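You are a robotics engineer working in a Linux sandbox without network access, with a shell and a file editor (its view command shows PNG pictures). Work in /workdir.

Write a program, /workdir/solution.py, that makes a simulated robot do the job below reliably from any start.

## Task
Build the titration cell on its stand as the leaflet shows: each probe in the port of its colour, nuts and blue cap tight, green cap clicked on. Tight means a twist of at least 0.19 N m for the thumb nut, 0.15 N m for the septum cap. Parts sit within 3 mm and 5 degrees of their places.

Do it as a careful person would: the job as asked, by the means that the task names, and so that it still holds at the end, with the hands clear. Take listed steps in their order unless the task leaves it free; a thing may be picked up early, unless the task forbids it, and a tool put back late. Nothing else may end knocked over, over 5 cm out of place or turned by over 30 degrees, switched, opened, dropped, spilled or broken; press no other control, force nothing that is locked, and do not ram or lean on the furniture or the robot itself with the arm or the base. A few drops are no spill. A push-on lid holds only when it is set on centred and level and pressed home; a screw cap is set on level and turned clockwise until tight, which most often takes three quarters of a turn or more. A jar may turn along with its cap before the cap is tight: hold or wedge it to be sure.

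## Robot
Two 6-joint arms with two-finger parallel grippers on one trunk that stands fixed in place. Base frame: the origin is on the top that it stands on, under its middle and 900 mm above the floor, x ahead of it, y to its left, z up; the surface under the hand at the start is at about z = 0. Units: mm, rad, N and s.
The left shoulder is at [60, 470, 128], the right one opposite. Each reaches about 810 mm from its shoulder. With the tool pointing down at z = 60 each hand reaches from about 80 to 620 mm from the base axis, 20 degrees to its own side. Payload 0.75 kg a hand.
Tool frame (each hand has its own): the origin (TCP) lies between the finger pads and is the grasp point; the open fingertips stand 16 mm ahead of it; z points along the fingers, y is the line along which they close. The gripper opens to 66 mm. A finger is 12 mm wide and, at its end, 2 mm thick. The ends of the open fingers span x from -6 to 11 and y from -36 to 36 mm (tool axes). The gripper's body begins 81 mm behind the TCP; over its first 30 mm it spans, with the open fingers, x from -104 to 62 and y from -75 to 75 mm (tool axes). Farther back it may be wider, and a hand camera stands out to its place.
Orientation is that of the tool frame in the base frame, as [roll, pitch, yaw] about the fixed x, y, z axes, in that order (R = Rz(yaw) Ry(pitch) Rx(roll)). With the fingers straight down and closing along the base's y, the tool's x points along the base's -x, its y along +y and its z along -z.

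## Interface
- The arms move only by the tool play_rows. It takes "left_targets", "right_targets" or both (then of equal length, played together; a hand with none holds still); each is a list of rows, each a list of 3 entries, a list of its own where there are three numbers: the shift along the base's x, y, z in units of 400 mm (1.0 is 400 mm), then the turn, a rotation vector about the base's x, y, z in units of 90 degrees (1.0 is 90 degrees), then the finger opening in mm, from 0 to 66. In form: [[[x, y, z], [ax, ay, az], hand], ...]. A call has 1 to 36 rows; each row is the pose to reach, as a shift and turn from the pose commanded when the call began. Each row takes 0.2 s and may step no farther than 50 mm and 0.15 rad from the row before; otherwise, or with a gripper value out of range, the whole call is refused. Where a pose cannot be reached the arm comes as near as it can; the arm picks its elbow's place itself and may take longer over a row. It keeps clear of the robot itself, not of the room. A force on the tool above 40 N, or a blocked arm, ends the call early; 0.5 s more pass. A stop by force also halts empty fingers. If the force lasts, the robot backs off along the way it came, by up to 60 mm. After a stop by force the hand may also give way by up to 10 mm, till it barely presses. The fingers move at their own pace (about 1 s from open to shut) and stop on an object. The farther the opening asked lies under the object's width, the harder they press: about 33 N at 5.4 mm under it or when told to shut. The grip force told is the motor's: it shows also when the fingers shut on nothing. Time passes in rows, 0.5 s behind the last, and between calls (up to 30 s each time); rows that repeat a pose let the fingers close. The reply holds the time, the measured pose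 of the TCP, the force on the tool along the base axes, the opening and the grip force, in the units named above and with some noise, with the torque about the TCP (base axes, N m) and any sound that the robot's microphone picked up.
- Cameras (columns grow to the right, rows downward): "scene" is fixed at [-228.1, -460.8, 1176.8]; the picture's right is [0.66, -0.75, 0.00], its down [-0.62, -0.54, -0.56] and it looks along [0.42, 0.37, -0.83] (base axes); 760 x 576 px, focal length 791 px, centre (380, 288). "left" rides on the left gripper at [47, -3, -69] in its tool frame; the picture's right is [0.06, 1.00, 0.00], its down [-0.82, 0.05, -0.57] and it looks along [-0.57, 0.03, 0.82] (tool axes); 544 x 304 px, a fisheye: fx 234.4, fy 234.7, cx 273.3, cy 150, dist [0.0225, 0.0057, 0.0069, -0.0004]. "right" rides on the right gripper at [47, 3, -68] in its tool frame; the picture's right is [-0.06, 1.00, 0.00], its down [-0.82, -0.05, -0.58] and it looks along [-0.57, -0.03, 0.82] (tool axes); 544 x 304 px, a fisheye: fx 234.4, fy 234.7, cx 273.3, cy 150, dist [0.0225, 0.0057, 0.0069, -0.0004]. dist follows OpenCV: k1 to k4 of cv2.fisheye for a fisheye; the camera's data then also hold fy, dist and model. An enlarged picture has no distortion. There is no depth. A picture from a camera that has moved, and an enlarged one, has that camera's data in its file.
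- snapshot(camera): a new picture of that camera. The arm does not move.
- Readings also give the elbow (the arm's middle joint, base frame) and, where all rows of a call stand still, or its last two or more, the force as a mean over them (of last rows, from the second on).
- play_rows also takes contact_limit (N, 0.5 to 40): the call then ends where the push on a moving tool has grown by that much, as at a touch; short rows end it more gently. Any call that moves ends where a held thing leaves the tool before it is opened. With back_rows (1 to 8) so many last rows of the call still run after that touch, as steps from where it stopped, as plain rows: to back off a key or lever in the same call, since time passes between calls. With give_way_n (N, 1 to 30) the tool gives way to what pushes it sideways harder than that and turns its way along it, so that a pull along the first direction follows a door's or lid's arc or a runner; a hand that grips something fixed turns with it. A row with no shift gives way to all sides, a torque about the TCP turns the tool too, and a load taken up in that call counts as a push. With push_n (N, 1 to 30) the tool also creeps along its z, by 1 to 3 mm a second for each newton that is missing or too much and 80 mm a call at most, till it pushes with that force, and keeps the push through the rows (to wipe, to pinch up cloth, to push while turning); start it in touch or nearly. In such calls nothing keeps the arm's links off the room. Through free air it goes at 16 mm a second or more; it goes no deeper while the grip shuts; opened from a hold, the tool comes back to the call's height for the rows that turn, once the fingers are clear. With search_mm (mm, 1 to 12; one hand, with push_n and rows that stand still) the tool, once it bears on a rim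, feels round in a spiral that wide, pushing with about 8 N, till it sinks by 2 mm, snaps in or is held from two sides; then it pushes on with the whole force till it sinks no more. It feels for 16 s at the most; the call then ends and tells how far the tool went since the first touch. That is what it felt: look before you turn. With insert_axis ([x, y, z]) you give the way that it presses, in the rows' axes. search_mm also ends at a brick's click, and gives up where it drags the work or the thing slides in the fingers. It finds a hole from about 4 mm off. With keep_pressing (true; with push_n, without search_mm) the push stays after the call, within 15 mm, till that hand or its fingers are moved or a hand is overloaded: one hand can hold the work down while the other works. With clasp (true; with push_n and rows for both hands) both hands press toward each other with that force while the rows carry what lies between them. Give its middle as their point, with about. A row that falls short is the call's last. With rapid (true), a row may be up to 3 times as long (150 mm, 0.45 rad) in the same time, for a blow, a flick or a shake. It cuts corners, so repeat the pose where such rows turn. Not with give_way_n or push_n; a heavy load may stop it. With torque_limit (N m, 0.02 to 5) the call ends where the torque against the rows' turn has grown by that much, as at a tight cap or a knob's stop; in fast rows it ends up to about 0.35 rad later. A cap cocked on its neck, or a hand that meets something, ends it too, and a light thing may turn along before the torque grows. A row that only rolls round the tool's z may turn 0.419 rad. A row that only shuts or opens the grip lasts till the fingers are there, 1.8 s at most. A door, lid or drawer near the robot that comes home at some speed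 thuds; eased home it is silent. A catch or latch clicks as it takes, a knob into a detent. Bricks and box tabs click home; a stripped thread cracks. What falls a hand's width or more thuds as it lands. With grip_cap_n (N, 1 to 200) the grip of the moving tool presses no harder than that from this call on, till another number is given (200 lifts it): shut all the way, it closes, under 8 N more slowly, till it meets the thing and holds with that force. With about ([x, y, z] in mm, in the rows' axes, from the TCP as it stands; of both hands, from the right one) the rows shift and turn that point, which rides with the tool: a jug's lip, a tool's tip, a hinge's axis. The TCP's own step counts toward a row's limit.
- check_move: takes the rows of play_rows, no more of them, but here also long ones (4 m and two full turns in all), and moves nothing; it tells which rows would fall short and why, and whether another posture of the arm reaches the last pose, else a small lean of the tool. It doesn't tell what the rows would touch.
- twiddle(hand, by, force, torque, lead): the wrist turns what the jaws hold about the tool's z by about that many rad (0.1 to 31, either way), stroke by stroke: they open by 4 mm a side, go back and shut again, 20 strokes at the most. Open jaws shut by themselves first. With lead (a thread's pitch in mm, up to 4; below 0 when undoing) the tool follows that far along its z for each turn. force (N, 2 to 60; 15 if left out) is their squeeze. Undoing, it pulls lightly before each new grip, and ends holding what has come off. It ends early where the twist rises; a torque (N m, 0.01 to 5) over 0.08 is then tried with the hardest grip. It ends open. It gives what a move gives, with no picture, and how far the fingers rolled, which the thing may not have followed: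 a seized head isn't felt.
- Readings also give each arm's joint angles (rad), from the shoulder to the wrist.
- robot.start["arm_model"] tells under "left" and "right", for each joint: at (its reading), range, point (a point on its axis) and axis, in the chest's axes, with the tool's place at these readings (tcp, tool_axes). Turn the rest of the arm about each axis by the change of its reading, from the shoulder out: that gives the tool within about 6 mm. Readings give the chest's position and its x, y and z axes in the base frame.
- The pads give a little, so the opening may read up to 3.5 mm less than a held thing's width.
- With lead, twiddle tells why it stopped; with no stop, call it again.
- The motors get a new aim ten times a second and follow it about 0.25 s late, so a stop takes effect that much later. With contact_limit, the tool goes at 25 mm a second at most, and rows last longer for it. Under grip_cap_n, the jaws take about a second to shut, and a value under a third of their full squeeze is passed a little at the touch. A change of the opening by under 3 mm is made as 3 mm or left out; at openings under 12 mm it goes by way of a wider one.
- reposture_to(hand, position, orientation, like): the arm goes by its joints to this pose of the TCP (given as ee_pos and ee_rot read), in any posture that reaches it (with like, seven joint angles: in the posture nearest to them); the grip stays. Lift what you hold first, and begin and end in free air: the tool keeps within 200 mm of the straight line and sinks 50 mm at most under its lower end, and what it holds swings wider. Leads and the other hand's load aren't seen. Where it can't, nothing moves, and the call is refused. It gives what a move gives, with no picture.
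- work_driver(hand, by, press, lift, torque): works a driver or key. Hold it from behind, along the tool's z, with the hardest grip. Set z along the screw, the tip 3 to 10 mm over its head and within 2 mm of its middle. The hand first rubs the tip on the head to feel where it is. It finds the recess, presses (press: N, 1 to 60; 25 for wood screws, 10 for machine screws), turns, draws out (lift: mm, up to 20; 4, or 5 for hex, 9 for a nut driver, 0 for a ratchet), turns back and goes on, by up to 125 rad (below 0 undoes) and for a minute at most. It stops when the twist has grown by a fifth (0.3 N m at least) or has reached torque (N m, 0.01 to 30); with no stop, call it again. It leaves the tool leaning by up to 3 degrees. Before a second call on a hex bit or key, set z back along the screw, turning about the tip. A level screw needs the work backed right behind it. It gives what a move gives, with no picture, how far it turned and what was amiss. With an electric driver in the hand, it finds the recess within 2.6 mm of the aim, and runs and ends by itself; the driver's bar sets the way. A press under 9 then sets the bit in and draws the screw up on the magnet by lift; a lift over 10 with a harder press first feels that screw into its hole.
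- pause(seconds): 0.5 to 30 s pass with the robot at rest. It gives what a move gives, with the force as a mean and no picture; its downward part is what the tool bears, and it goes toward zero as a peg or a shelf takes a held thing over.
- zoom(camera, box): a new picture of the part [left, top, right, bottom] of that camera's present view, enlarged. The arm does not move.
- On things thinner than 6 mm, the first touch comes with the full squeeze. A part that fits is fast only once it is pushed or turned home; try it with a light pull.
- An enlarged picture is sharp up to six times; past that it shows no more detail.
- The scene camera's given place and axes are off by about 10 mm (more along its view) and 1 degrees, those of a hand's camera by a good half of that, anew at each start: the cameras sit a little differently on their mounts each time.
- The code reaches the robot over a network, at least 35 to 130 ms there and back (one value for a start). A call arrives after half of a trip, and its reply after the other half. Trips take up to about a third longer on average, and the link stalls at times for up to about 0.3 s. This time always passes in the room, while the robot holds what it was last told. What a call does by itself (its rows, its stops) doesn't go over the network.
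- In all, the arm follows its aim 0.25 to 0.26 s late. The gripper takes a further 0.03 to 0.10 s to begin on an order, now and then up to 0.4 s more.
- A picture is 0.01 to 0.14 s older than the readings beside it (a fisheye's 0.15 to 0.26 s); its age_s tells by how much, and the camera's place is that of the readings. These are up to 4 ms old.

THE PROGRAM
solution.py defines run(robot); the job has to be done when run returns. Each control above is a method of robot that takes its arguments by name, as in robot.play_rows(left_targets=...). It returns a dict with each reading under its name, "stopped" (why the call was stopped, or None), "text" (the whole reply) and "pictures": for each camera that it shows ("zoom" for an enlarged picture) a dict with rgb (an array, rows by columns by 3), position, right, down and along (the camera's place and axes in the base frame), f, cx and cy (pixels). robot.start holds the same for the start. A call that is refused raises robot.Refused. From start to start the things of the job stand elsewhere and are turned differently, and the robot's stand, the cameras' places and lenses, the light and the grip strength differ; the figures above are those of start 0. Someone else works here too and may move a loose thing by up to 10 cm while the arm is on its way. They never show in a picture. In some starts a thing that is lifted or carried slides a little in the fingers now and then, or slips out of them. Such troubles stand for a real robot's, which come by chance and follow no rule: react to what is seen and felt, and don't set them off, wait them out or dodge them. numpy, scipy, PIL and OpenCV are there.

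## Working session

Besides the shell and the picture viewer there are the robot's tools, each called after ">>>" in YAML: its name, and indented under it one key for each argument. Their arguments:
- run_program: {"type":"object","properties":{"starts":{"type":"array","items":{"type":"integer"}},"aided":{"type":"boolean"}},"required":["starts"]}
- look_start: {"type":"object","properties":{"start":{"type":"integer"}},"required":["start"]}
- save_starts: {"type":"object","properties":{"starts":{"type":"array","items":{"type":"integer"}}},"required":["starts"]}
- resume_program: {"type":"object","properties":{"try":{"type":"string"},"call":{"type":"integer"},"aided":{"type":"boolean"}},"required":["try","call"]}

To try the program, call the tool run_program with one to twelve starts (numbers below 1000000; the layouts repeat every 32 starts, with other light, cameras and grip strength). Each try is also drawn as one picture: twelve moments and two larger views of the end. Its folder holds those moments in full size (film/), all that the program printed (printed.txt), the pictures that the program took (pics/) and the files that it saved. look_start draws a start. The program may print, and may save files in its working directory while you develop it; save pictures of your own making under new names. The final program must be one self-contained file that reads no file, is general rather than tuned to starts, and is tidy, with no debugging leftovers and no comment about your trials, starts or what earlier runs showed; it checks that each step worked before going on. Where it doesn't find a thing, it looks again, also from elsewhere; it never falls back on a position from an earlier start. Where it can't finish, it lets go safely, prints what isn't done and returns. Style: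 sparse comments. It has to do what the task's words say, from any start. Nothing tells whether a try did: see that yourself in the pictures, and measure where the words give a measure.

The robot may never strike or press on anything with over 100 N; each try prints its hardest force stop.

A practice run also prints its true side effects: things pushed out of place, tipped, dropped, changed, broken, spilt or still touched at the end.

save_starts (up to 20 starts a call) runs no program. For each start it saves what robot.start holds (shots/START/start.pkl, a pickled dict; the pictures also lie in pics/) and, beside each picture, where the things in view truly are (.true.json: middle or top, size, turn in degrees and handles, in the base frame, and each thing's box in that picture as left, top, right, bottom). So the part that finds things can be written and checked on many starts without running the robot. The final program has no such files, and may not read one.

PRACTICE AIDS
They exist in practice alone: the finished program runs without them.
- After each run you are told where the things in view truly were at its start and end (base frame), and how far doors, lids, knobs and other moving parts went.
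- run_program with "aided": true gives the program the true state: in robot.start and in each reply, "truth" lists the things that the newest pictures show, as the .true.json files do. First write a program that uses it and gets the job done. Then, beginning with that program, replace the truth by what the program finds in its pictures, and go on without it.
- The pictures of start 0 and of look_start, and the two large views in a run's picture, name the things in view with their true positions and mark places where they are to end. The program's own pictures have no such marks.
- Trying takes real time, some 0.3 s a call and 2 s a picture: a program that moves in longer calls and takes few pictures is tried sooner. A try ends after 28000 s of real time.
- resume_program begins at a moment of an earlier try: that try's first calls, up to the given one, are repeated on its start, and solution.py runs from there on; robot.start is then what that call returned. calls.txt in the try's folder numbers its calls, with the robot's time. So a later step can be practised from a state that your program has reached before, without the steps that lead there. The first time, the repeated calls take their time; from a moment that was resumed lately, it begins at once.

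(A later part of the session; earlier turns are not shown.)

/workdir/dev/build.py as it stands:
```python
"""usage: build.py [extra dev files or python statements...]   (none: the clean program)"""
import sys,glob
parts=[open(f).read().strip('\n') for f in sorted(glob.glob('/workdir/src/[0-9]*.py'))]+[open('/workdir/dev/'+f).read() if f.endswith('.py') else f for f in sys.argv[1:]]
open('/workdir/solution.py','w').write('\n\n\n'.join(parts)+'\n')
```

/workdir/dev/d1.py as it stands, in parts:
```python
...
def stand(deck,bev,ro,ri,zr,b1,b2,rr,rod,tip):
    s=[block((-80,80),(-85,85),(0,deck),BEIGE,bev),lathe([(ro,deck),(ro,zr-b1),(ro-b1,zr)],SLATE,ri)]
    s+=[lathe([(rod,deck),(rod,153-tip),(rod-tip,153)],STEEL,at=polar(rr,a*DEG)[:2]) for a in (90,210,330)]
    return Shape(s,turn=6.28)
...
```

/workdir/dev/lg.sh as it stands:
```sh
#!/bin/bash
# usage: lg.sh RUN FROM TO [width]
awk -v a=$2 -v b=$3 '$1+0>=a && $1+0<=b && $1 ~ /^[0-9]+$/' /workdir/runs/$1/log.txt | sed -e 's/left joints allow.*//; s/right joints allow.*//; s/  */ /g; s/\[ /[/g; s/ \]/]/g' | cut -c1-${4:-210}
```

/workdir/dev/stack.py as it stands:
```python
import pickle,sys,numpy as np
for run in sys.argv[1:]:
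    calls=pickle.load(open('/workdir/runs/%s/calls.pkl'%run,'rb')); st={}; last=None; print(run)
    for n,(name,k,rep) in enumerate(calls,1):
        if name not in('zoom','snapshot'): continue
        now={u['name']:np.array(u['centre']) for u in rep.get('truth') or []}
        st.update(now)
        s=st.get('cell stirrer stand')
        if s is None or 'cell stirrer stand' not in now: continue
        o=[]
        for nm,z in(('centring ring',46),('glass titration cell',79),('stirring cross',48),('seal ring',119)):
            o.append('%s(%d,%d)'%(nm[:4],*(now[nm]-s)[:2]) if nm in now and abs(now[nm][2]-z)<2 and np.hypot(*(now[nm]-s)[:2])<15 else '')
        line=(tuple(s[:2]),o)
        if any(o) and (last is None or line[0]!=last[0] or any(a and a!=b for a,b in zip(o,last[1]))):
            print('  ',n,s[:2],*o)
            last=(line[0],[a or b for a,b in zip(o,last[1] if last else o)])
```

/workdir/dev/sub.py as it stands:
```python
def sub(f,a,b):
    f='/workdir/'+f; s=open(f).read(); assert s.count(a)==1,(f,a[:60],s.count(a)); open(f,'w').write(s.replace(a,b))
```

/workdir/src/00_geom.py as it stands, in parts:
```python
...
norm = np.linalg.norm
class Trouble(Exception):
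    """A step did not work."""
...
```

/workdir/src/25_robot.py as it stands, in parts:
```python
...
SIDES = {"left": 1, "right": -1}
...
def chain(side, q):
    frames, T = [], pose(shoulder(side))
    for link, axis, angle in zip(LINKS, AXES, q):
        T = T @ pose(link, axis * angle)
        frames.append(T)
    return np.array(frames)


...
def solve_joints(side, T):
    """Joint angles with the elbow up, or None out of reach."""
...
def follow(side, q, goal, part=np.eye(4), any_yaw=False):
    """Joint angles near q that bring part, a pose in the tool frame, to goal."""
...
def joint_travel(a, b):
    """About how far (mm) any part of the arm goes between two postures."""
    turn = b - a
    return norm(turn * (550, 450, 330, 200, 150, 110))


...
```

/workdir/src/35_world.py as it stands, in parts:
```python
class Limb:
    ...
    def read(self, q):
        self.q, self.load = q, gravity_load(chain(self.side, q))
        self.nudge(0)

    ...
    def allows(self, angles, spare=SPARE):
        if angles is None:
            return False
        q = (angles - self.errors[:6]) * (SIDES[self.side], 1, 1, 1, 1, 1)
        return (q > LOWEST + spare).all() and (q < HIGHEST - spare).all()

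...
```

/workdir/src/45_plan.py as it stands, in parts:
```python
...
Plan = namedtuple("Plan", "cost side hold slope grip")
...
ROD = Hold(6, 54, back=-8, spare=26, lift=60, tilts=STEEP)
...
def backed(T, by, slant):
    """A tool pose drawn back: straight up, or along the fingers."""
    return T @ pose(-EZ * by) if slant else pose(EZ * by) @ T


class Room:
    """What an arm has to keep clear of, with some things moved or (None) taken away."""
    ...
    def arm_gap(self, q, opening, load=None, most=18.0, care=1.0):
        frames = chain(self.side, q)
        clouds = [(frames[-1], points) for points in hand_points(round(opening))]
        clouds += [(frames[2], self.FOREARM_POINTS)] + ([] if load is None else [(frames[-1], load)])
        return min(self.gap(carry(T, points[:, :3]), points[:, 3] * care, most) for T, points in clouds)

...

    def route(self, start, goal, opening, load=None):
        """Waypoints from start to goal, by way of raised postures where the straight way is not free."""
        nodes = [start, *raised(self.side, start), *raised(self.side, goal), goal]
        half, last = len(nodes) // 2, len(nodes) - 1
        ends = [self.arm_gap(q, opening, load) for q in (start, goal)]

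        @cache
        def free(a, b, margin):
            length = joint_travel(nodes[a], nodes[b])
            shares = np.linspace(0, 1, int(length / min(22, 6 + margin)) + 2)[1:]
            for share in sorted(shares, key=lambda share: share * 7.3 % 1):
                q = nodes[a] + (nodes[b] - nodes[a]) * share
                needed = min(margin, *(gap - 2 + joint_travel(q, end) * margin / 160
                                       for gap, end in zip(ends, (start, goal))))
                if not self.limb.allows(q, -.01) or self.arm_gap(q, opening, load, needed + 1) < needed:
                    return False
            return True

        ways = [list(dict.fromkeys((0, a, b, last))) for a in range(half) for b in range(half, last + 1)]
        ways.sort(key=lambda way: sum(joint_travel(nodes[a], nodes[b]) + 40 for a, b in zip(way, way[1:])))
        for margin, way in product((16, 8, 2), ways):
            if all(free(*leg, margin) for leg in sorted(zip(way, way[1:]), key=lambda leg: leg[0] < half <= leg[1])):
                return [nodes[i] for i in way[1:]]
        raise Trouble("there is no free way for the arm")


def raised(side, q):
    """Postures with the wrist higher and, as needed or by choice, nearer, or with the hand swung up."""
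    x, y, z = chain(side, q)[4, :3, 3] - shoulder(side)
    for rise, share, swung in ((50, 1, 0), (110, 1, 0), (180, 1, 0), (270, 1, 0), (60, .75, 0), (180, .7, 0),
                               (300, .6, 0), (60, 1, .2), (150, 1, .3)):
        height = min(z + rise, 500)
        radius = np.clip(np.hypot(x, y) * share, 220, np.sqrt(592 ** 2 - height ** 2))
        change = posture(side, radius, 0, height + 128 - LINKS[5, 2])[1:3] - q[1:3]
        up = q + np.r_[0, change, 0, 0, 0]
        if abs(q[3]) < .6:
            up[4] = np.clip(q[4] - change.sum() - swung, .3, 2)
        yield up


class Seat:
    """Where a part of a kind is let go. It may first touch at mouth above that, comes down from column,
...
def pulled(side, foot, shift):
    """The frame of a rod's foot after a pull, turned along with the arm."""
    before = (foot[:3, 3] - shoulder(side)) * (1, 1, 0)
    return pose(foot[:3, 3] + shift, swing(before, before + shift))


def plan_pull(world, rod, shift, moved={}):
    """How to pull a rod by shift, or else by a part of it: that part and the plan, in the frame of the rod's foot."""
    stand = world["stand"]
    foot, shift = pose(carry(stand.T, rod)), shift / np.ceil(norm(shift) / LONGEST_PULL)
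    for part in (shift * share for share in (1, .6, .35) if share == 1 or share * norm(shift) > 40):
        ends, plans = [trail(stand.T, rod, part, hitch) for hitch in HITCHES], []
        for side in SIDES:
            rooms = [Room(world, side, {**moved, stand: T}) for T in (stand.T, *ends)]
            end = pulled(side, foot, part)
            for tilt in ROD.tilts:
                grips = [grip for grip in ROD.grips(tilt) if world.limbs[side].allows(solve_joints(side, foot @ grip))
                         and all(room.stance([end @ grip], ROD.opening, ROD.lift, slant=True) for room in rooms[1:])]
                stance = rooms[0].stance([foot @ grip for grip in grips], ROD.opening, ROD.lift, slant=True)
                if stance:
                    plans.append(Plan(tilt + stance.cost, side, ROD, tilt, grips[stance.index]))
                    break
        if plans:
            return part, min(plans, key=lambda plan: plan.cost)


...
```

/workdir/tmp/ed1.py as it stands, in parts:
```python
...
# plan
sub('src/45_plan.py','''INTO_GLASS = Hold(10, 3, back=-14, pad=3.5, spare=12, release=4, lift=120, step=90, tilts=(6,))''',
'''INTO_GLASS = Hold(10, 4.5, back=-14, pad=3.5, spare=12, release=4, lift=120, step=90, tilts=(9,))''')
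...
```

```bash
cd /workdir/dev && python - <<'E'
from sub import sub
s=open('../src/45_plan.py').read()
a=s.index('    def route('); b=s.index('def raised(')
s=s[:a]+'''    def route(self, start, goal, opening, load=None):
        """Waypoints from start to goal, by way of raised postures where the straight way is not free."""
        nodes = [start, *raised(self.side, start), *raised(self.side, goal), goal]
        half, last = len(nodes) // 2, len(nodes) - 1

        @cache
        def free(a, b, margin, care):
            ends = [self.arm_gap(q, opening, load, care=care) for q in (start, goal)]
            shares = np.linspace(0, 1, int(joint_travel(nodes[a], nodes[b]) / min(22, 6 + margin)) + 2)[1:]
            for share in sorted(shares, key=lambda share: share * 7.3 % 1):
                q = nodes[a] + (nodes[b] - nodes[a]) * share
                needed = min(margin, *(gap - 2 + joint_travel(q, end) * margin / 160
                                       for gap, end in zip(ends, (start, goal))))
                if not self.limb.allows(q, -.01) or self.arm_gap(q, opening, load, needed + 1, care) < needed:
                    return False
            return True

        ways = [list(dict.fromkeys((0, a, b, last))) for a in range(half) for b in range(half, last + 1)]
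        ways.sort(key=lambda way: sum(joint_travel(nodes[a], nodes[b]) + 40 for a, b in zip(way, way[1:])))
        for margins, way in product(((16, 1), (8, 1), (2, 1), (2, .3)), ways):
            if all(free(*leg, *margins) for leg in sorted(zip(way, way[1:]), key=lambda leg: leg[0] < half <= leg[1])):
                return [nodes[i] for i in way[1:]]
        raise Trouble("there is no free way for the arm")


'''+s[b:]
open('../src/45_plan.py','w').write(s)
sub('src/45_plan.py','''            up[4] = np.clip(q[4] - change.sum() - swung, .3, 2)
        yield up
''','''            up[4] = np.clip(q[4] - change.sum() - swung, .3, 2)
        yield up
    for slant in (False, True):
        yield follow(side, q, backed(chain(side, q)[-1], 90, slant))
''')
sub('src/45_plan.py','''        for side in SIDES:
            rooms = [Room(world, side, {**moved, stand: T}) for T in (stand.T, *ends)]
            end = pulled(side, foot, part)
            for tilt in ROD.tilts:
                grips = [grip for grip in ROD.grips(tilt) if world.limbs[side].allows(solve_joints(side, foot @ grip))
                         and all(room.stance([end @ grip], ROD.opening, ROD.lift, slant=True) for room in rooms[1:])]
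                stance = rooms[0].stance([foot @ grip for grip in grips], ROD.opening, ROD.lift, slant=True)
                if stance:
                    plans.append(Plan(tilt + stance.cost, side, ROD, tilt, grips[stance.index]))
                    break
''','''        for side in SIDES:
            rooms = [Room(world, side, {**moved, stand: T}) for T in (stand.T, *ends)]
            end, space = pulled(side, foot, part), (ROD.opening, ROD.lift, care, True)
            for tilt in ROD.tilts:
                grips = [grip for grip in ROD.grips(tilt) if world.limbs[side].allows(solve_joints(side, foot @ grip))
                         and all(room.stance([end @ grip], *space) for room in rooms[1:])]
                stance = rooms[0].stance([foot @ grip for grip in grips], *space)
                if stance:
                    plans.append(Plan(tilt + stance.cost, side, ROD, tilt, grips[stance.index]))
                    break
''')
sub('src/45_plan.py','''    for part in (shift * share for share in (1, .6, .35) if share == 1 or share * norm(shift) > 40):
''','''    for care, part in product((1, .4), [shift * share for share in (1, .6, .35) if share == 1 or share * norm(shift) > 40]):
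''')
E
rm -f ../tmp/fail_*; (timeout 560 python dry.py 103 > ../tmp/p1a.txt & timeout 560 python dry.py 113 117:120 > ../tmp/p1b.txt; wait); cat ../tmp/p1a.txt ../tmp/p1b.txt
```

```text
103 (hea:r0) (cen:r0) (cro:r0) D-95,-20r33 D-82,-37r33 D-90,-45r33 cen:r12 gla:r33 cro:r13 sea:r0 hea:r0 nut:r0@r (nut:l33) nut:r0@r (nut:l12) nut:r0@r sep:r40 (blu:l12) blu:r0@r D-13,49r45 D-22,75l45 D-15,60l40 ele:l52 dos:l40 dry:l40 dra:l45 gre:l40 63s
113 cen:l12 gla:l0 (cro:r12) cro:l13 sea:l0 hea:l0 nut:l33@l nut:r33@l (nut:r12) nut:l0@l sep:l12 (blu:l56*) blu:l33@l dos:l33 dry:l24 dra:l12 ele:l40 gre:r45 13s
117 (cen:r0) (blu:r12) D-65,-90r40 D-67,-82r33 D-75,-60r33 cen:r12 (gla:r48*) gla:r0 (cro:l33) cro:r13 sea:r24 hea:r0 (nut:l24) nut:r0@r (nut:l24) nut:r0@r (nut:l45) nut:r0@r sep:r24 blu:r0@r D0,112l64 D0,105l40 dra:l45 ele:l40 dos:l52 dry:l24 gre:l24 60s
118 cen:l12 gla:l0 (cro:r12) cro:l13 sea:l0 hea:l0 nut:l0@l nut:l0@l nut:r24@l sep:r40 blu:l12@l dra:l24 dry:l24 dos:l40 ele:r45 gre:l12 12s
119 D30,-15l33 cen:l12 gla:l0 cro:r13 sea:l0 hea:l12 nut:r12@r nut:r12@l nut:l24@r sep:r24 blu:r0@r dos:r12 ele:r0 dry:r0 dra:r0 gre:r12 8s
```

```bash
cd /workdir && python dev/build.py log.py && cp -r src tmp/src_025
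```

```text
(no output)
```

>>> run_program:
  starts: [3,4,15,17,7,19]
  aided: true

```text
start 3: the program ran to its end; ended at 952 s after 551 calls; force stops 0; side effects: none; picture: runs/025_start3/film.png
truly, at the start (base frame, mm): cell stirrer stand middle [709.0, -124.0, 77.0], turned -100.0 degrees; centring ring middle [390.0, -239.0, 8.0], turned -123.0 degrees; glass titration cell middle [736.0, -301.0, 41.0], turned -177.0 degrees; stirring cross middle [487.0, -179.0, 6.0], turned -105.0 degrees; seal ring middle [583.0, -406.0, 6.0], turned 101.0 degrees; cell head middle [418.0, -394.0, 16.0], turned 174.0 degrees; rubber septum middle [539.0, 89.0, 11.0], turned -127.0 degrees; drying tube middle [483.0, 142.0, 101.0], turned 83.0 degrees; platinum electrode middle [495.0, 241.0, 67.0], turned 83.0 degrees; dosing tip middle [489.0, 192.0, 63.0], turned 83.0 degrees; drain tube middle [476.0, 92.0, 63.0], turned 83.0 degrees; thumb nut middle [553.0, -113.0, 9.0], turned 96.0 degrees; thumb nut middle [377.0, 204.0, 9.0], turned -38.0 degrees; thumb nut middle [461.0, -50.0, 9.0], turned 37.0 degrees; septum cap middle [392.0, -33.0, 11.0], turned 78.0 degrees; vent cap middle [396.0, -109.0, 10.0], turned 50.0 degrees
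truly, at the end (base frame, mm): cell stirrer stand middle [494.0, -395.0, 77.0], turned -101.0 degrees; centring ring middle [495.0, -395.0, 46.0], turned -100.0 degrees; glass titration cell middle [495.0, -396.0, 79.0], turned -38.0 degrees; stirring cross middle [497.0, -395.0, 48.0], turned 170.0 degrees; seal ring middle [495.0, -396.0, 119.0], turned 43.0 degrees; cell head middle [506.0, -398.0, 141.0], turned -102.0 degrees; rubber septum middle [539.0, 89.0, 11.0], turned -127.0 degrees; drying tube middle [483.0, 142.0, 101.0], turned 83.0 degrees; platinum electrode middle [495.0, 241.0, 67.0], turned 83.0 degrees; dosing tip middle [489.0, 192.0, 63.0], turned 83.0 degrees; drain tube middle [476.0, 92.0, 63.0], turned 83.0 degrees; thumb nut middle [559.0, -408.0, 148.0], turned -132.0 degrees; thumb nut middle [450.0, -444.0, 147.0], turned 61.0 degrees; thumb nut middle [473.0, -332.0, 148.0], turned -142.0 degrees; septum cap middle [392.0, -33.0, 11.0], turned 78.0 degrees; vent cap middle [396.0, -109.0, 10.0], turned 50.0 degrees
Stopped: no arm can bring the septum to its place
Not done: septum, blue cap, drain tube, dosing tip, electrode, drying tube, green cap
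calls 551 cpu 80 real 1694

start 4: the program ran to its end; ended at 351 s after 209 calls; force stops 0; side effects: none; picture: runs/025_start4/film.png
truly, at the start (base frame, mm): cell stirrer stand middle [545.0, -100.0, 77.0], turned 90.0 degrees; centring ring middle [384.0, -143.0, 8.0], turned 30.0 degrees; glass titration cell middle [423.0, -276.0, 41.0], turned 153.0 degrees; stirring cross middle [703.0, 65.0, 6.0], turned -68.0 degrees; seal ring middle [677.0, -423.0, 6.0], turned 115.0 degrees; cell head middle [442.0, -458.0, 16.0], turned 134.0 degrees; rubber septum middle [417.0, -12.0, 7.0], turned 1.0 degrees; drying tube middle [430.0, 120.0, 101.0], turned 90.0 degrees; platinum electrode middle [430.0, 220.0, 67.0], turned 90.0 degrees; dosing tip middle [430.0, 170.0, 63.0], turned 90.0 degrees; drain tube middle [430.0, 70.0, 63.0], turned 90.0 degrees; thumb nut middle [643.0, -265.0, 9.0], turned -146.0 degrees; thumb nut middle [558.0, 267.0, 13.0], turned -103.0 degrees; thumb nut middle [382.0, 353.0, 9.0], turned -107.0 degrees; septum cap middle [316.0, 136.0, 11.0], turned 75.0 degrees; vent cap middle [356.0, -49.0, 10.0], turned 63.0 degrees
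truly, at the end (base frame, mm): cell stirrer stand middle [439.0, -204.0, 77.0], turned 122.0 degrees; centring ring middle [439.0, -204.0, 46.0], turned 18.0 degrees; glass titration cell middle [438.0, -204.0, 79.0], turned -177.0 degrees; stirring cross middle [703.0, 65.0, 6.0], turned -68.0 degrees; seal ring middle [677.0, -423.0, 6.0], turned 115.0 degrees; cell head middle [467.0, -522.0, 16.0], turned 119.0 degrees; rubber septum middle [417.0, -12.0, 7.0], turned 1.0 degrees; drying tube middle [430.0, 120.0, 101.0], turned 90.0 degrees; platinum electrode middle [430.0, 220.0, 67.0], turned 90.0 degrees; dosing tip middle [430.0, 170.0, 63.0], turned 90.0 degrees; drain tube middle [430.0, 70.0, 63.0], turned 90.0 degrees; thumb nut middle [643.0, -265.0, 9.0], turned -146.0 degrees; thumb nut middle [558.0, 267.0, 13.0], turned -103.0 degrees; thumb nut middle [382.0, 353.0, 9.0], turned -107.0 degrees; septum cap middle [316.0, 136.0, 11.0], turned 75.0 degrees; vent cap middle [356.0, -49.0, 10.0], turned 63.0 degrees
Stopped: no arm can bring the cross to its place
Not done: cross, seal ring, head, nut, nut, nut, septum, blue cap, drain tube, dosing tip, electrode, drying tube, green cap
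calls 209 cpu 33 real 489

start 15: the program ran to its end; ended at 1681 s after 953 calls; force stops 0; side effects: none; picture: runs/025_start15/film.png
truly, at the start (base frame, mm): cell stirrer stand middle [730.0, -148.0, 77.0], turned -104.0 degrees; centring ring middle [428.0, -310.0, 8.0], turned -75.0 degrees; glass titration cell middle [390.0, -163.0, 41.0], turned 54.0 degrees; stirring cross middle [621.0, 217.0, 9.0], turned 142.0 degrees; seal ring middle [677.0, -441.0, 6.0], turned -108.0 degrees; cell head middle [470.0, -523.0, 16.0], turned -146.0 degrees; rubber septum middle [583.0, -138.0, 7.0], turned -115.0 degrees; drying tube middle [416.0, 117.0, 101.0], turned 87.0 degrees; platinum electrode middle [421.0, 217.0, 67.0], turned 87.0 degrees; dosing tip middle [418.0, 167.0, 63.0], turned 87.0 degrees; drain tube middle [414.0, 67.0, 63.0], turned 87.0 degrees; thumb nut middle [556.0, 342.0, 9.0], turned 84.0 degrees; thumb nut middle [505.0, 253.0, 13.0], turned -43.0 degrees; thumb nut middle [656.0, 125.0, 9.0], turned -2.0 degrees; septum cap middle [471.0, 153.0, 15.0], turned 5.0 degrees; vent cap middle [448.0, 335.0, 10.0], turned 79.0 degrees
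truly, at the end (base frame, mm): cell stirrer stand middle [392.0, -85.0, 77.0], turned -92.0 degrees; centring ring middle [392.0, -85.0, 46.0], turned -44.0 degrees; glass titration cell middle [391.0, -86.0, 79.0], turned 90.0 degrees; stirring cross middle [395.0, -92.0, 48.0], turned -152.0 degrees; seal ring middle [391.0, -87.0, 119.0], turned -21.0 degrees; cell head middle [405.0, -86.0, 141.0], turned -92.0 degrees; drying tube middle [414.0, -65.0, 167.0], turned 75.0 degrees; platinum electrode middle [413.0, -107.0, 132.0], turned 180.0 degrees; dosing tip middle [372.0, -63.0, 128.0], turned 58.0 degrees; drain tube middle [370.0, -105.0, 128.0], turned 103.0 degrees; thumb nut middle [357.0, -140.0, 147.0], turned 133.0 degrees; thumb nut middle [361.0, -26.0, 148.0], turned -120.0 degrees; thumb nut middle [458.0, -87.0, 148.0], turned -48.0 degrees; septum cap middle [392.0, -85.0, 157.0], turned 104.0 degrees; vent cap middle [414.0, -66.0, 207.0], turned -176.0 degrees
The cell is built.
calls 953 cpu 108 real 2671

start 17: the program ran to its end; ended at 388 s after 250 calls; force stops 1, the hardest at 40 N; side effects: none; picture: runs/025_start17/film.png
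truly, at the start (base frame, mm): cell stirrer stand middle [646.0, 14.0, 77.0], turned 2.0 degrees; centring ring middle [390.0, -155.0, 8.0], turned -38.0 degrees; glass titration cell middle [724.0, -181.0, 41.0], turned 43.0 degrees; stirring cross middle [397.0, -1.0, 6.0], turned 56.0 degrees; seal ring middle [692.0, -381.0, 6.0], turned -107.0 degrees; cell head middle [406.0, -414.0, 16.0], turned -41.0 degrees; rubber septum middle [534.0, 336.0, 11.0], turned 38.0 degrees; drying tube middle [430.0, 220.0, 101.0], turned 90.0 degrees; platinum electrode middle [430.0, 320.0, 67.0], turned 90.0 degrees; dosing tip middle [430.0, 270.0, 63.0], turned 90.0 degrees; drain tube middle [430.0, 170.0, 63.0], turned 90.0 degrees; thumb nut middle [221.0, 225.0, 9.0], turned 45.0 degrees; thumb nut middle [459.0, -11.0, 9.0], turned -65.0 degrees; thumb nut middle [511.0, 125.0, 13.0], turned -103.0 degrees; septum cap middle [568.0, 473.0, 11.0], turned -162.0 degrees; vent cap middle [315.0, 326.0, 10.0], turned -88.0 degrees
truly, at the end (base frame, mm): cell stirrer stand middle [437.0, -212.0, 77.0], turned -30.0 degrees; centring ring middle [436.0, -212.0, 46.0], turned -95.0 degrees; glass titration cell middle [647.0, -230.0, 46.0], turned 119.0 degrees; stirring cross middle [397.0, -1.0, 6.0], turned 56.0 degrees; seal ring middle [692.0, -381.0, 6.0], turned -107.0 degrees; cell head middle [395.0, -539.0, 16.0], turned -57.0 degrees; rubber septum middle [534.0, 336.0, 11.0], turned 38.0 degrees; drying tube middle [430.0, 220.0, 101.0], turned 90.0 degrees; platinum electrode middle [430.0, 320.0, 67.0], turned 90.0 degrees; dosing tip middle [430.0, 270.0, 63.0], turned 90.0 degrees; drain tube middle [430.0, 170.0, 63.0], turned 90.0 degrees;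 thumb nut middle [221.0, 225.0, 9.0], turned 45.0 degrees; thumb nut middle [511.0, -595.0, 9.0], turned -126.0 degrees; thumb nut middle [511.0, 125.0, 13.0], turned -103.0 degrees; septum cap middle [568.0, 473.0, 11.0], turned -162.0 degrees; vent cap middle [315.0, 326.0, 10.0], turned -88.0 degrees
Stopped: no arm can bring the glass to its place
Not done: glass, cross, seal ring, head, nut, nut, nut, septum, blue cap, drain tube, dosing tip, electrode, drying tube, green cap
calls 250 cpu 34 real 528

start 7: the program ran to its end; ended at 76 s after 33 calls; force stops 0; side effects: none; picture: runs/025_start7/film.png
truly, at the start (base frame, mm): cell stirrer stand middle [286.0, -42.0, 77.0], turned -177.0 degrees; centring ring middle [473.0, -64.0, 8.0], turned 98.0 degrees; glass titration cell middle [236.0, 148.0, 41.0], turned 94.0 degrees; stirring cross middle [628.0, -345.0, 6.0], turned -140.0 degrees; seal ring middle [97.0, 304.0, 6.0], turned -105.0 degrees; cell head middle [544.0, 295.0, 16.0], turned -17.0 degrees; rubber septum middle [415.0, 42.0, 7.0], turned 147.0 degrees; drying tube middle [427.0, -276.0, 101.0], turned -91.0 degrees; platinum electrode middle [425.0, -376.0, 67.0], turned -91.0 degrees; dosing tip middle [426.0, -326.0, 63.0], turned -91.0 degrees; drain tube middle [428.0, -226.0, 63.0], turned -91.0 degrees; thumb nut middle [227.0, -409.0, 9.0], turned -85.0 degrees; thumb nut middle [87.0, -328.0, 9.0], turned 76.0 degrees; thumb nut middle [55.0, -185.0, 9.0], turned -60.0 degrees; septum cap middle [330.0, -217.0, 15.0], turned 20.0 degrees; vent cap middle [179.0, -170.0, 10.0], turned 79.0 degrees
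truly, at the end (base frame, mm): cell stirrer stand middle [286.0, -42.0, 77.0], turned -177.0 degrees; centring ring middle [473.0, -64.0, 8.0], turned 98.0 degrees; glass titration cell middle [236.0, 148.0, 41.0], turned 94.0 degrees; stirring cross middle [628.0, -345.0, 6.0], turned -140.0 degrees; seal ring middle [97.0, 304.0, 6.0], turned -105.0 degrees; cell head middle [544.0, 295.0, 16.0], turned -17.0 degrees; rubber septum middle [415.0, 42.0, 7.0], turned 147.0 degrees; drying tube middle [427.0, -276.0, 101.0], turned -91.0 degrees; platinum electrode middle [425.0, -376.0, 67.0], turned -91.0 degrees; dosing tip middle [426.0, -326.0, 63.0], turned -91.0 degrees; drain tube middle [428.0, -226.0, 63.0], turned -91.0 degrees; thumb nut middle [227.0, -409.0, 9.0], turned -85.0 degrees; thumb nut middle [87.0, -328.0, 9.0], turned 76.0 degrees; thumb nut middle [55.0, -185.0, 9.0], turned -60.0 degrees; septum cap middle [330.0, -217.0, 15.0], turned 20.0 degrees; vent cap middle [179.0, -170.0, 10.0], turned 79.0 degrees
y", line 1013, in discover_all
    self.discover(thing)
    ~~~~~~~~~~~~~^^^^^^^
  File "solution.py", line 2278, in new
    if after: after(self,r,*a,**k)
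              ~~~~~^^^^^^^^^^^^^^^
  File "solution.py", line 2296, in <lambda>
    wrap_(World,'discover',after=lambda W,r,th,*a,**k: r and note('found',th.kind,th.middle,tru(th)))
                                                                                            ~~~^^^^
  File "solution.py", line 2253, in tru
    c=[u for u in D.truth if NAMES[u['name']]==th.kind]
                             ~~~~~^^^^^^^^^^^
KeyError: 'leaflet'

calls 33 cpu 7 real 101

start 19: the program ran to its end; ended at 1216 s after 705 calls; force stops 0; side effects: none; picture: runs/025_start19/film.png
truly, at the start (base frame, mm): cell stirrer stand middle [201.0, -23.0, 77.0], turned -108.0 degrees; centring ring middle [438.0, 129.0, 8.0], turned 100.0 degrees; glass titration cell middle [183.0, 157.0, 41.0], turned 68.0 degrees; stirring cross middle [506.0, -256.0, 6.0], turned -8.0 degrees; seal ring middle [171.0, 338.0, 6.0], turned 25.0 degrees; cell head middle [353.0, 340.0, 16.0], turned -80.0 degrees; rubber septum middle [384.0, -208.0, 11.0], turned 117.0 degrees; drying tube middle [428.0, -254.0, 101.0], turned -88.0 degrees; platinum electrode middle [431.0, -354.0, 67.0], turned -88.0 degrees; dosing tip middle [429.0, -304.0, 63.0], turned -88.0 degrees; drain tube middle [426.0, -204.0, 63.0], turned -88.0 degrees; thumb nut middle [566.0, -423.0, 9.0], turned 23.0 degrees; thumb nut middle [107.0, -166.0, 9.0], turned -65.0 degrees; thumb nut middle [442.0, -160.0, 13.0], turned 90.0 degrees; septum cap middle [328.0, -410.0, 14.0], turned 134.0 degrees; vent cap middle [55.0, -293.0, 10.0], turned -63.0 degrees
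truly, at the end (base frame, mm): cell stirrer stand middle [240.0, -39.0, 77.0], turned -110.0 degrees; centring ring middle [240.0, -38.0, 46.0], turned 60.0 degrees; glass titration cell middle [239.0, -38.0, 79.0], turned 79.0 degrees; stirring cross middle [240.0, -38.0, 48.0], turned -169.0 degrees; seal ring middle [238.0, -38.0, 119.0], turned -62.0 degrees; cell head middle [251.0, -44.0, 141.0], turned -110.0 degrees; rubber septum middle [240.0, -40.0, 157.0], turned -171.0 degrees; drying tube middle [267.0, -27.0, 167.0], turned -52.0 degrees; platinum electrode middle [252.0, -67.0, 132.0], turned -5.0 degrees; dosing tip middle [227.0, -12.0, 128.0], turned -18.0 degrees; drain tube middle [213.0, -51.0, 128.0], turned -82.0 degrees; thumb nut middle [189.0, -81.0, 147.0], turned 107.0 degrees; thumb nut middle [302.0, -62.0, 148.0], turned 117.0 degrees; thumb nut middle [229.0, 26.0, 148.0], turned 170.0 degrees; septum cap middle [240.0, -39.0, 157.0], turned -87.0 degrees; vent cap middle [267.0, -27.0, 207.0], turned 155.0 degrees
The cell is built.
calls 705 cpu 42 real 2143
```

```bash
cd /workdir && sed -i "s/NAMES\[u\['name'\]\]==th.kind/NAMES.get(u['name'])==th.kind/" dev/log.py && dev/sm.sh 025_start17 025_start15 025_start3 025_start4 025_start19; python dev/stack.py 025_start15 025_start19 025_start3; grep -h -A12 '"leaflet"' runs/025_start7/pics/*.json | head -30
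```

```text
== 025_start17: Stopped: no arm can bring the glass to its place Not done: glass, cross, seal ring, head, nut, nut, nut, septum, blue cap, drain tube, dosing tip, electrode, drying tube, green cap calls 250 cpu 34 real 528 
[39 DRAG [-57. -33.] [-225. -180.] ['centring ring', 'nut'] [646. 16.] 3]; 39 centring ring r0 s0.5; 63 nut r24 s1.3 [98 DRAG [-57. -33.] [-150. -120.] [] [571. -38.] 6] [111 DRAG [-57. -33.] [-75. -60.] [] [495. -95.] 6] [124 DRAG [ 57. -33.] [ -30. -180.] ['head', 'nut'] [ 426. -147.] 8]; 124 head r0 s0.6; 144 nut r0 s0.7; 178 centring ring r12 e-1 s-1.2 <++ t0.2 a0.3 z-1.0>; 202 glass r48* [215 trouble the fingers missed the glass]; 215 glass r54* [221 trouble the glass was not where it had been]; 221 glass r54* [235 trouble the hand does not get to its place]; 235 glass r54* [247 trouble stopped in row 16 (right hand): the force on the tool passed its limit at 40 N (th] [247 trouble no arm can bring the glass to its place] [247 SKIPPED glass no arm can bring the glass to its place]
== 025_start15: The cell is built. calls 953 cpu 108 real 2671 
[40 DRAG [ 57. -33.] [-270. -120.] ['centring ring', 'glass', 'septum'] [ 731. -148.] -104]; 40 centring ring r0 s-0.1; 59 glass r0 s0.3; 80 septum r24 s-0.3 [114 DRAG [ 57. -33.] [-180. -75.] [] [ 650. -198.] -117] [127 DRAG [ 57. -33.] [-90. -30.] [] [ 565. -243.] -123]; 140 centring ring r12 e-1 s-1.3 <-+ t0.2 a0.2 z-0.7>; 163 glass r0 e-0 s-1.2 <+. t0.4 a1.2 z-0.2>; 189 cross l24 s1.0; 210 cross r13 s-0.4 <+. t0.3 a2.1 z-0.3>; 239 cross r13 s-0.9 <+. t0.4 a1.1 z-0.6>; 268 seal ring r12 e2 s-0.7 <++ t0.4 a1.3 z-0.9>; 292 head r0 e13 s13.2 <++ t0.2 a0.3 z-1.4>; 317 nut l40 s0.8; 341 nut r0 e3 s-1.5 T5.00 F; 395 nut l12 s1.1; 418 nut r0 e1 s-2.3; 443 nut r0 T5.00 F; 478 nut l12 s0.1; 499 nut r0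 e2 s-1.5; 521 nut r0 T5.00 F; 556 nut r0 T1.75 T; 594 nut r0 T0.15 T; 615 nut r0 T0.13 T; 637 nut r0 T0.04 T; 653 septum r0 e0 s-0.0 <++ t0.6 a0.4 z-0.1>; 676 blue cap l12 s0.4; 700 blue cap r0 e6 s3.8; 722 blue cap r0 T1.40 F; 741 blue cap r0 T0.68 T [758 DRAG [-57. -33.] [-90. 180.] [] [ 478. -285.] -131] [772 DRAG [-57. -33.] [-75. 120.] [] [ 457. -203.] -113] [788 DRAG [-57. -33.] [-45. 60.] [] [ 431. -143.] -100] [796 trouble the fingers missed the rod] [796 DRAG [-57. -33.] [-45. 60.] [] [ 431. -143.] -100] [805 trouble the fingers missed the rod] [805 DRAG [-57. -33.] [-45. 60.] [] [ 431. -143.] -100]; 819 electrode l52 e3 s-0.1 <.+ t0.2 a0.2 z-0.0>; 848 drying tube l40 e-0 s-0.2 <++ t0.3 a0.3 z0.1>; 871 drain tube r40 e0 s-0.6 <++ t0.5 a0.2 z-0.2>; 897 dosing tip l40 e3 s-0.3 <++ t0.1 a0.3 z-0.1>; 926 green cap l40 e4 HEARD:snap s-0.9 <++ t0.4 a0.5 z0.2>
== 025_start3: Stopped: no arm can bring the septum to its place Not done: septum, blue cap, drain tube, dosing tip, electrode, drying tube, green cap calls 551 cpu 80 real 1694 
[40 DRAG [ 57. -33.] [-210. -300.] ['head', 'seal ring', 'glass'] [ 706. -130.] -100]; 40 head r0 [47 trouble the head has slipped out of the fingers] [47 DRAG [ 57. -33.] [-210. -300.] ['seal ring', 'glass'] [ 706. -129.] -100]; 47 seal ring r0 s0.1; 70 glass r40 s-0.8 [111 DRAG [ 57. -33.] [-150. -165.] [] [ 636. -224.] -98] [124 DRAG [ 57. -33.] [-75. -90.] [] [ 565. -308.] -102]; 137 centring ring r12 e-1 s-1.8 <-+ t0.2 a0.7 z-0.5>; 160 glass r0 e1 s-0.1 <+. t0.7 a0.8 z-0.1>; 188 cross r13 s-0.3 <+. t0.1 a0.4 z-0.1>; 212 seal ring r0 e1 s-1.2 <++ t0.2 a0.9 z-0.6> [233 FIND head]; 234 head r0 e1 s-0.3 <++ t0.1 a0.3 z-0.4>; 258 nut r12 [265 FIND nut] [266 trouble the nut was not where it had been]; 266 nut r24 e2 s-1.1; 285 nut r0 T5.00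 F; 320 nut r12 e0 s-1.6; 339 nut r0 T5.00 F; 374 nut l0 s0.2; 395 nut r0 e1 s-1.1 T5.00 F; 447 nut r0 T1.59 T; 471 nut r0 T0.45 T; 501 nut r0 T0.53 T; 533 nut r0 T0.01 T [547 trouble no arm can bring the septum to its place] [547 SKIPPED septum no arm can bring the septum to its place]
== 025_start4: Stopped: no arm can bring the cross to its place Not done: cross, seal ring, head, nut, nut, nut, septum, blue cap, drain tube, dosing tip, electrode, drying tube, green cap calls 209 cpu 33 real 489 
[40 DRAG [ 0. 66.] [ -75. -210.] ['head', 'centring ring', 'glass'] [544. -95.] 91]; 40 head r0 s-0.7; 61 centring ring r0 s-0.4; 82 glass r0 s0.2 [122 DRAG [ 0. 66.] [-60. -30.] [] [ 498. -166.] 127]; 135 centring ring r12 e-1 s-1.5 <++ t0.1 a0.7 z-1.0>; 158 glass r0 e0 s-0.8 <+. t0.2 a1.3 z-0.8>; 183 cross l63* [191 trouble the cross was not where it had been]; 191 cross l83* [196 trouble there is no room for the hand]; 196 cross l63* [201 trouble there is no room for the hand]; 201 cross l57* [206 trouble there is no room for the hand] [206 trouble no arm can bring the cross to its place] [206 SKIPPED cross no arm can bring the cross to its place]
== 025_start19: The cell is built. calls 705 cpu 42 real 2143 
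[38 DRAG [ 0. 66.] [ 30. -15.] [] [199. -26.] -107]; 52 centring ring l12 e-0 s-2.1 <++ t0.4 a0.7 z-0.9>; 80 glass l0 e1 s-0.5 <+. t0.2 a1.5 z-0.8>; 108 cross r15* s-1.4; 131 cross r13 s0.9 <+. t0.2 a0.8 z-0.0>; 158 seal ring l0 e3 s-0.7 <+. t0.3 a1.8 z-0.4>; 188 head l12 e0 s-1.4 <+. t0.3 a0.4 z-0.8>; 216 nut r12 e1 s-2.1; 238 nut r0 T5.00 F; 273 nut r24 [278 FIND nut] [287 trouble the nut was not where it had been]; 287 nut r33 e4 s-1.9; 308 nut r0 T5.00 F; 343 nut r0 e2 s-2.1 T5.00 F; 392 nut r0 T1.69 T; 423 nut r0 T0.48 T; 452 nut r0 T0.25 T; 480 nut r0 T0.04 T; 496 septum r12 e4 e-1 s-0.7 <++ t0.7 a0.8 z-0.1>; 522 blue cap r0 e7 s4.2; 545 blue cap r0 T1.40 F; 564 blue cap r0 T0.66 T; 582 dosing tip r12 e1 s-0.5 <-+ t0.5 a0.2 z0.2>; 610 electrode r0 e1 s-0.3 <-+ t0.3 a0.4 z0.2>; 632 drying tube r0 e-0 s-0.2 <++ t0.2 a0.3 z0.1>; 654 drain tube r0 e0 s0.3 <-+ t0.3 a0.4 z-0.0>; 679 green cap r24 e1 HEARD:snap s-4.9 <++ t0.2 a0.0 z0.2>
025_start15
   162 [ 478. -276.] cent(0,-1)   
   188 [ 478. -276.] cent(0,1) glas(0,1)  
   238 [ 478. -276.] cent(1,0) glas(1,0) stir(0,-2) 
   250 [ 478. -276.] cent(1,-1) glas(0,-2)  
   267 [ 478. -276.] cent(0,0) glas(-1,1) stir(-1,0) 
   291 [ 478. -276.] cent(0,0) glas(-1,0) stir(-2,-1) seal(-1,-1)
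   394 [ 478. -278.] cent(0,1) glas(-1,0) stir(-2,-1) seal(-1,-1)
   446 [ 478. -278.] cent(0,1) glas(-1,1) stir(-2,0) seal(-1,-1)
   477 [ 477. -278.] cent(0,1) glas(-1,0) stir(-2,-1) seal(-1,-1)
   555 [ 477. -278.] cent(-1,0) glas(-1,0) stir(-2,-1) seal(-2,-1)
   593 [ 477. -278.] cent(-1,0) glas(-2,0) stir(-2,-1) seal(-2,-2)
   614 [ 477. -279.] cent(-1,1) glas(-2,0) stir(-2,-1) seal(-2,-1)
   740 [ 477. -282.] cent(-1,0) glas(-2,-1) stir(-2,-2) seal(-2,-2)
   771 [ 456. -201.] cent(0,0) glas(-2,0) stir(0,-5) seal(-2,-2)
   787 [ 430. -142.] cent(1,-1) glas(-1,-1) stir(3,-7) seal(-1,-2)
   799 [ 430. -142.] cent(1,-1) glas(-1,-1) stir(3,-7) seal(-1,-3)
   818 [392. -85.] cent(0,0) glas(-1,-1) stir(3,-7) seal(-1,-2)
025_start19
   79 [236. -34.] cent(0,0)   
   107 [236. -34.] cent(0,0) glas(-1,1)  
   157 [236. -34.] cent(0,0) glas(0,1) stir(1,2) 
   177 [236. -34.] cent(1,-1) glas(2,-1) stir(2,0) 
   187 [236. -34.] cent(0,0) glas(-1,1) stir(0,1) seal(-1,2)
   241 [236. -35.] cent(0,1) glas(-1,2) stir(0,2) seal(-1,2)
   272 [240. -38.] cent(0,0) glas(-1,1) stir(0,1) seal(-1,2)
   311 [240. -38.] cent(0,0) glas(-1,1) stir(0,1) seal(-1,1)
   342 [240. -38.] cent(0,0) glas(-1,0) stir(0,1) seal(-1,1)
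   391 [240. -39.] cent(0,1) glas(-1,1) stir(0,2) seal(-2,2)
   422 [240. -38.] cent(0,0) glas(-1,0) stir(0,1) seal(-2,0)
   451 [240. -39.] cent(0,1) glas(-1,1) stir(0,2) seal(-2,1)
   563 [240. -39.] cent(0,1) glas(-1,1) stir(0,1) seal(-2,1)
025_start3
   159 [ 496. -394.] cent(-1,-1)   
   187 [ 496. -394.] cent(0,-1) glas(1,-2)  
   211 [ 496. -394.] cent(0,-1) glas(1,-2) stir(0,-1) 
   232 [ 496. -394.] cent(0,-1) glas(0,-2) stir(-1,-1) seal(0,-1)
   319 [ 495. -395.] cent(1,0) glas(1,-1) stir(0,0) seal(0,0)
   342 [ 495. -394.] cent(1,-1) glas(1,-2) stir(0,-1) seal(0,-1)
   373 [ 494. -394.] cent(1,-1) glas(2,-2) stir(3,-1) seal(2,-1)
   470 [ 494. -394.] cent(1,-1) glas(1,-2) stir(3,-1) seal(1,-2)
   532 [ 494. -395.] cent(1,0) glas(1,-1) stir(3,-1) seal(1,-1)
   546 [ 494. -395.] cent(1,0) glas(1,-1) stir(3,0) seal(1,-1)
```

```bash
cd /workdir && dev/lg.sh 025_start15 758 818 200 | grep -v '#' | cut -c1-190
```

```text
758 blue cap true [477. -283. 157.] tilt1 z[146.0, 168.0] est-true [1.2 -2.4 -0.7] | stand e [0.9 -3.1 1.2]
758 DRAG [-57. -33.] [-90. 180.] [] [478. -285.] -131
759 . play r 20 t1314 p [477. -191.3 114.9] F [-2.6 -4. 1.5] Mz 0.01 q1.96 w 31.80 0.00 
760 blue cap true [477. -283. 157.] tilt1 z[146.0, 168.0] est-true [1.2 -2.3 -0.7] | stand e [1. -3.1 1.2]
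761 blue cap true [477. -283. 157.] tilt1 z[146.0, 168.0] est-true [1.2 -2.3 -0.7] | stand e [0.9 -3.1 1.2]
762 . play r 6 t1316 p [484.4 -212.7 88.4] F [10.5 10. 0.] Mz -0.06 q2.01 w 31.80 0.00 
763 blue cap true [477. -283. 157.] tilt1 z[146.0, 168.0] est-true [1.2 -2.3 -0.7] | stand e [0.9 -3.1 1.2]
764 . play r 5 t1318 p [488.2 -228.7 70.8] F [8.6 8.6 -0.4] Mz -0.08 q2.05 w 31.80 0.00 
765 . play r 1 t1319 p [487. -226.3 70.6] F [8.3 6.8 0.] Mz -0.21 q2.06 w 5.50 32.90 
765 HAUL [-43.84 87.87 0.13] true [477. -282. 77.] tilt0 z[0.0, 153.0] est-true [0.9 -3.1 1.2]
766 . play r 28 t1326 p [450.1 -146.2 73.8] F [-4.3 -21.1 -4.7] Mz -0.04 q2.01 w 5.50 32.80 
767 . play r 7 t1328 p [443.9 -139.1 73.9] F [12. -6.7 -3.] Mz -0.07 q2.01 w 5.50 32.70 
767 HAULED [0.63 0.27 -3.12] true [456. -201. 77.] tilt0 z[0.0, 153.0] est-true [21.9 -84.1 1.2]
768 . play r 3 t1329 p [444.1 -138.7 73.6] F [4. 4.6 -1.3] Mz -0.03 q2.01 w 5.50 33.30 
769 . play r 1 t1330 p [444. -138.7 73.6] F [4.2 2.8 -0.7] Mz 0.02 q2.01 w 31.80 0.00 
770 . play r 9 t1332 p [430.6 -104.9 123.7] F [-7.9 -11.7 -3.] Mz 0.06 q1.91 w 31.80 0.10 
771 blue cap true [456. -201. 157.] tilt1 z[146.0, 168.0] est-true [1. -2.1 -0.7] | stand e [0.8 -1.8 1.2]
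772 blue cap true [456. -201. 157.] tilt1 z[146.0, 168.0] est-true [0.9 -2.3 -0.7] | stand e [0.7 -2. 1.2]
772 DRAG [-57. -33.] [-75. 120.] [] [457. -203.] -113
773 . play r 36 t1350 p [239.8 -674.1 313.2] F [3.6 -4.5 3.2] Mz -0.02 q0.17 w 31.80 0.00 
774 . play r 12 t1353 p [184.2 -672.7 313.7] F [1.3 -1.8 2.3] Mz -0.03 q-0.05 w 31.80 0.10 
775 . play l 30 t1360 p [553. 88.5 165.5] F [-6.9 5.4 -0.8] Mz 0.00 q-0.07 w 32.20 0.00 
776 . play l 14 t1363 p [434.8 -97.4 118.1] F [-5.4 7.8 -0.5] Mz -0.01 q-0.08 w 32.20 0.00 
777 blue cap true [456. -201. 157.] tilt1 z[146.0, 168.0] est-true [0.9 -2.2 -0.7] | stand e [0.8 -2. 1.2]
778 blue cap true [456. -201. 157.] tilt1 z[146.0, 168.0] est-true [1. -2.1 -0.6] | stand e [0.9 -1.9 1.2]
779 . play l 6 t1365 p [448.5 -115.2 95.9] F [-6.5 8.4 0.4] Mz 0.00 q-0.09 w 32.20 0.10 
780 blue cap true [456. -201. 157.] tilt1 z[146.0, 168.0] est-true [1. -2.1 -0.6] | stand e [0.8 -1.8 1.2]
781 . play l 5 t1367 p [457. -131.3 78.2] F [-8.8 11.7 -0.2] Mz 0.03 q-0.08 w 32.20 0.10 
782 . play l 1 t1368 p [456.1 -132. 78.2] F [-9. 13.6 0.5] Mz 0.05 q-0.08 w 3.30 33.40 
782 HAUL [-37.16 60.04 -0.81] true [456. -201. 77.] tilt0 z[0.0, 153.0] est-true [0.8 -1.8 1.2]
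783 . play l 23 t1374 p [418.5 -75.9 78.3] F [11.3 -19.8 -8.7] Mz -0.02 q-0.14 w 3.30 33.30 
783 HAULED [1.58 4.66 -1.96] true [430. -142. 77.] tilt0 z[0.0, 153.0] est-true [26.8 -60.8 1.2]
784 . play l 2 t1374 p [418.3 -75.9 78.3] F [2.5 -3.8 0.7] Mz -0.02 q-0.14 w 3.30 33.50 
785 . play l 1 t1376 p [419. -75.4 78.3] F [1.6 -1.5 0.] Mz 0.02 q-0.14 w 32.60 0.00 
786 . play l 7 t1378 p [396.6 -38.5 117.3] F [4.6 -7.6 -0.2] Mz -0.01 q-0.17 w 32.60 0.20 
787 blue cap true [430. -143. 157.] tilt1 z[146.0, 168.0] est-true [1.5 -1.1 -0.5] | stand e [1.3 -1.8 1.3]
788 blue cap true [430. -143. 157.] tilt1 z[146.0, 168.0] est-true [1.6 -1.1 -0.5] | stand e [1.4 -1.7 1.3]
788 DRAG [-57. -33.] [-45. 60.] [] [431. -143.] -100
789 . play l 6 t1387 p [395.8 -44.4 121.6] F [-5.6 7. -0.6] Mz 0.00 q-0.07 w 32.60 0.00 
790 blue cap true [430. -143. 157.] tilt1 z[146.0, 168.0] est-true [1.6 -1.1 -0.5] | stand e [1.4 -1.7 1.3]
791 blue cap true [430. -143. 157.] tilt1 z[146.0, 168.0] est-true [1.6 -1.1 -0.4] | stand e [1.4 -1.7 1.3]
792 . play l 6 t1390 p [409.4 -62.9 97.5] F [-4.7 6.4 0.4] Mz 0.00 q-0.09 w 32.60 0.00 
793 blue cap true [430. -143. 157.] tilt1 z[146.0, 168.0] est-true [1.6 -1.1 -0.4] | stand e [1.4 -1.8 1.3]
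794 . play l 5 t1391 p [418.1 -77.9 77.6] F [-6.1 8.3 0.2] Mz 0.00 q-0.08 w 32.60 0.10 
795 . play l 1 t1392 p [417.3 -77.8 77.1] F [-8.5 13. 1.9] Mz -0.08 q-0.08 w 9.20 33.50 
796 . play l 1 t1394 p [417.5 -78.3 77.4] F [-5.8 6.2 0.3] Mz -0.05 q-0.07 w 32.60 0.00 
796 trouble the fingers missed the rod
796 DRAG [-57. -33.] [-45. 60.] [] [431. -143.] -100
797 . play l 7 t1404 p [397.4 -46.6 122.3] F [6.2 -8.6 -0.7] Mz 0.00 q-0.08 w 32.60 0.10 
798 . play l 3 t1406 p [396.6 -45.1 121.4] F [4.5 -7.3 -0.9] Mz 0.04 q-0.07 w 32.60 0.00 
799 blue cap true [430. -143. 157.] tilt1 z[146.0, 168.0] est-true [1.6 -1.1 -0.4] | stand e [1.4 -1.8 1.3]
800 blue cap true [430. -143. 157.] tilt1 z[146.0, 168.0] est-true [1.6 -1.2 -0.4] | stand e [1.4 -1.8 1.3]
801 . play l 6 t1408 p [408.5 -63.7 96.6] F [-6.4 6.3 -0.3] Mz -0.05 q-0.08 w 32.60 0.00 
802 blue cap true [430. -143. 157.] tilt1 z[146.0, 168.0] est-true [1.6 -1.2 -0.4] | stand e [1.4 -1.8 1.3]
803 . play l 5 t1410 p [417. -77.1 76.7] F [-5.1 7.4 0.6] Mz 0.00 q-0.07 w 32.60 0.10 
804 . play l 1 t1411 p [417.5 -77.5 77.1] F [-8.8 14.7 1.9] Mz -0.10 q-0.10 w 9.20 33.30 
805 . play l 1 t1412 p [418.2 -78.6 77.8] F [-4.7 7.5 -1.] Mz 0.01 q-0.08 w 32.20 0.10 
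805 trouble the fingers missed the rod
805 DRAG [-57. -33.] [-45. 60.] [] [431. -143.] -100
806 . play l 7 t1423 p [398.7 -46.9 121.7] F [5.4 -8.1 -2.] Mz 0.00 q-0.09 w 32.20 0.10 
807 . play l 3 t1424 p [395.5 -45.7 121.] F [6.3 -8.8 -1.] Mz 0.02 q-0.07 w 32.20 0.00 
808 blue cap true [430. -143. 157.] tilt1 z[146.0, 168.0] est-true [1.6 -1.2 -0.4] | stand e [1.4 -1.8 1.3]
809 blue cap true [430. -143. 157.] tilt1 z[146.0, 168.0] est-true [1.6 -1.2 -0.3] | stand e [1.4 -1.8 1.3]
810 . play l 6 t1426 p [408.8 -63.1 97.] F [-5.2 8.5 0.1] Mz -0.02 q-0.09 w 32.20 0.00 
811 blue cap true [430. -143. 157.] tilt1 z[146.0, 168.0] est-true [1.6 -1.2 -0.3] | stand e [1.4 -1.8 1.3]
812 . play l 5 t1428 p [416.7 -77.8 76.9] F [-4.2 8.4 0.2] Mz 0.05 q-0.08 w 32.20 0.10 
813 . play l 1 t1429 p [416.7 -76.7 76.1] F [-9.2 16.1 2.8] Mz -0.06 q-0.08 w 7.00 32.90 
813 HAUL [-44.61 59.1 0.59] true [430. -142. 77.] tilt0 z[0.0, 153.0] est-true [1.4 -1.8 1.3]
814 . play l 24 t1435 p [370.7 -23. 76.] F [11.5 -17. -10.8] Mz 0.02 q-0.13 w 4.10 32.30 
814 HAULED [1.9 5.75 -0.13] true [392. -85. 77.] tilt0 z[0.0, 154.0] est-true [39.4 -58.8 1.3]
815 . play l 2 t1436 p [370.6 -23. 75.9] F [-0.2 0. -4.9] Mz -0.09 q-0.12 w 4.10 32.90 
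816 . play l 1 t1437 p [370.9 -22.5 75.7] F [-0.3 0.2 -0.7] Mz 0.06 q-0.11 w 32.20 0.00 
817 . play l 7 t1439 p [350.7 10. 120.7] F [3.6 -6.6 -2.] Mz 0.06 q-0.10 w 32.20 0.10 
818 blue cap true [392. -85. 157.] tilt1 z[146.0, 168.0] est-true [1.1 -1.7 -0.4] | stand e [0.9 -1.3 1.3]
```

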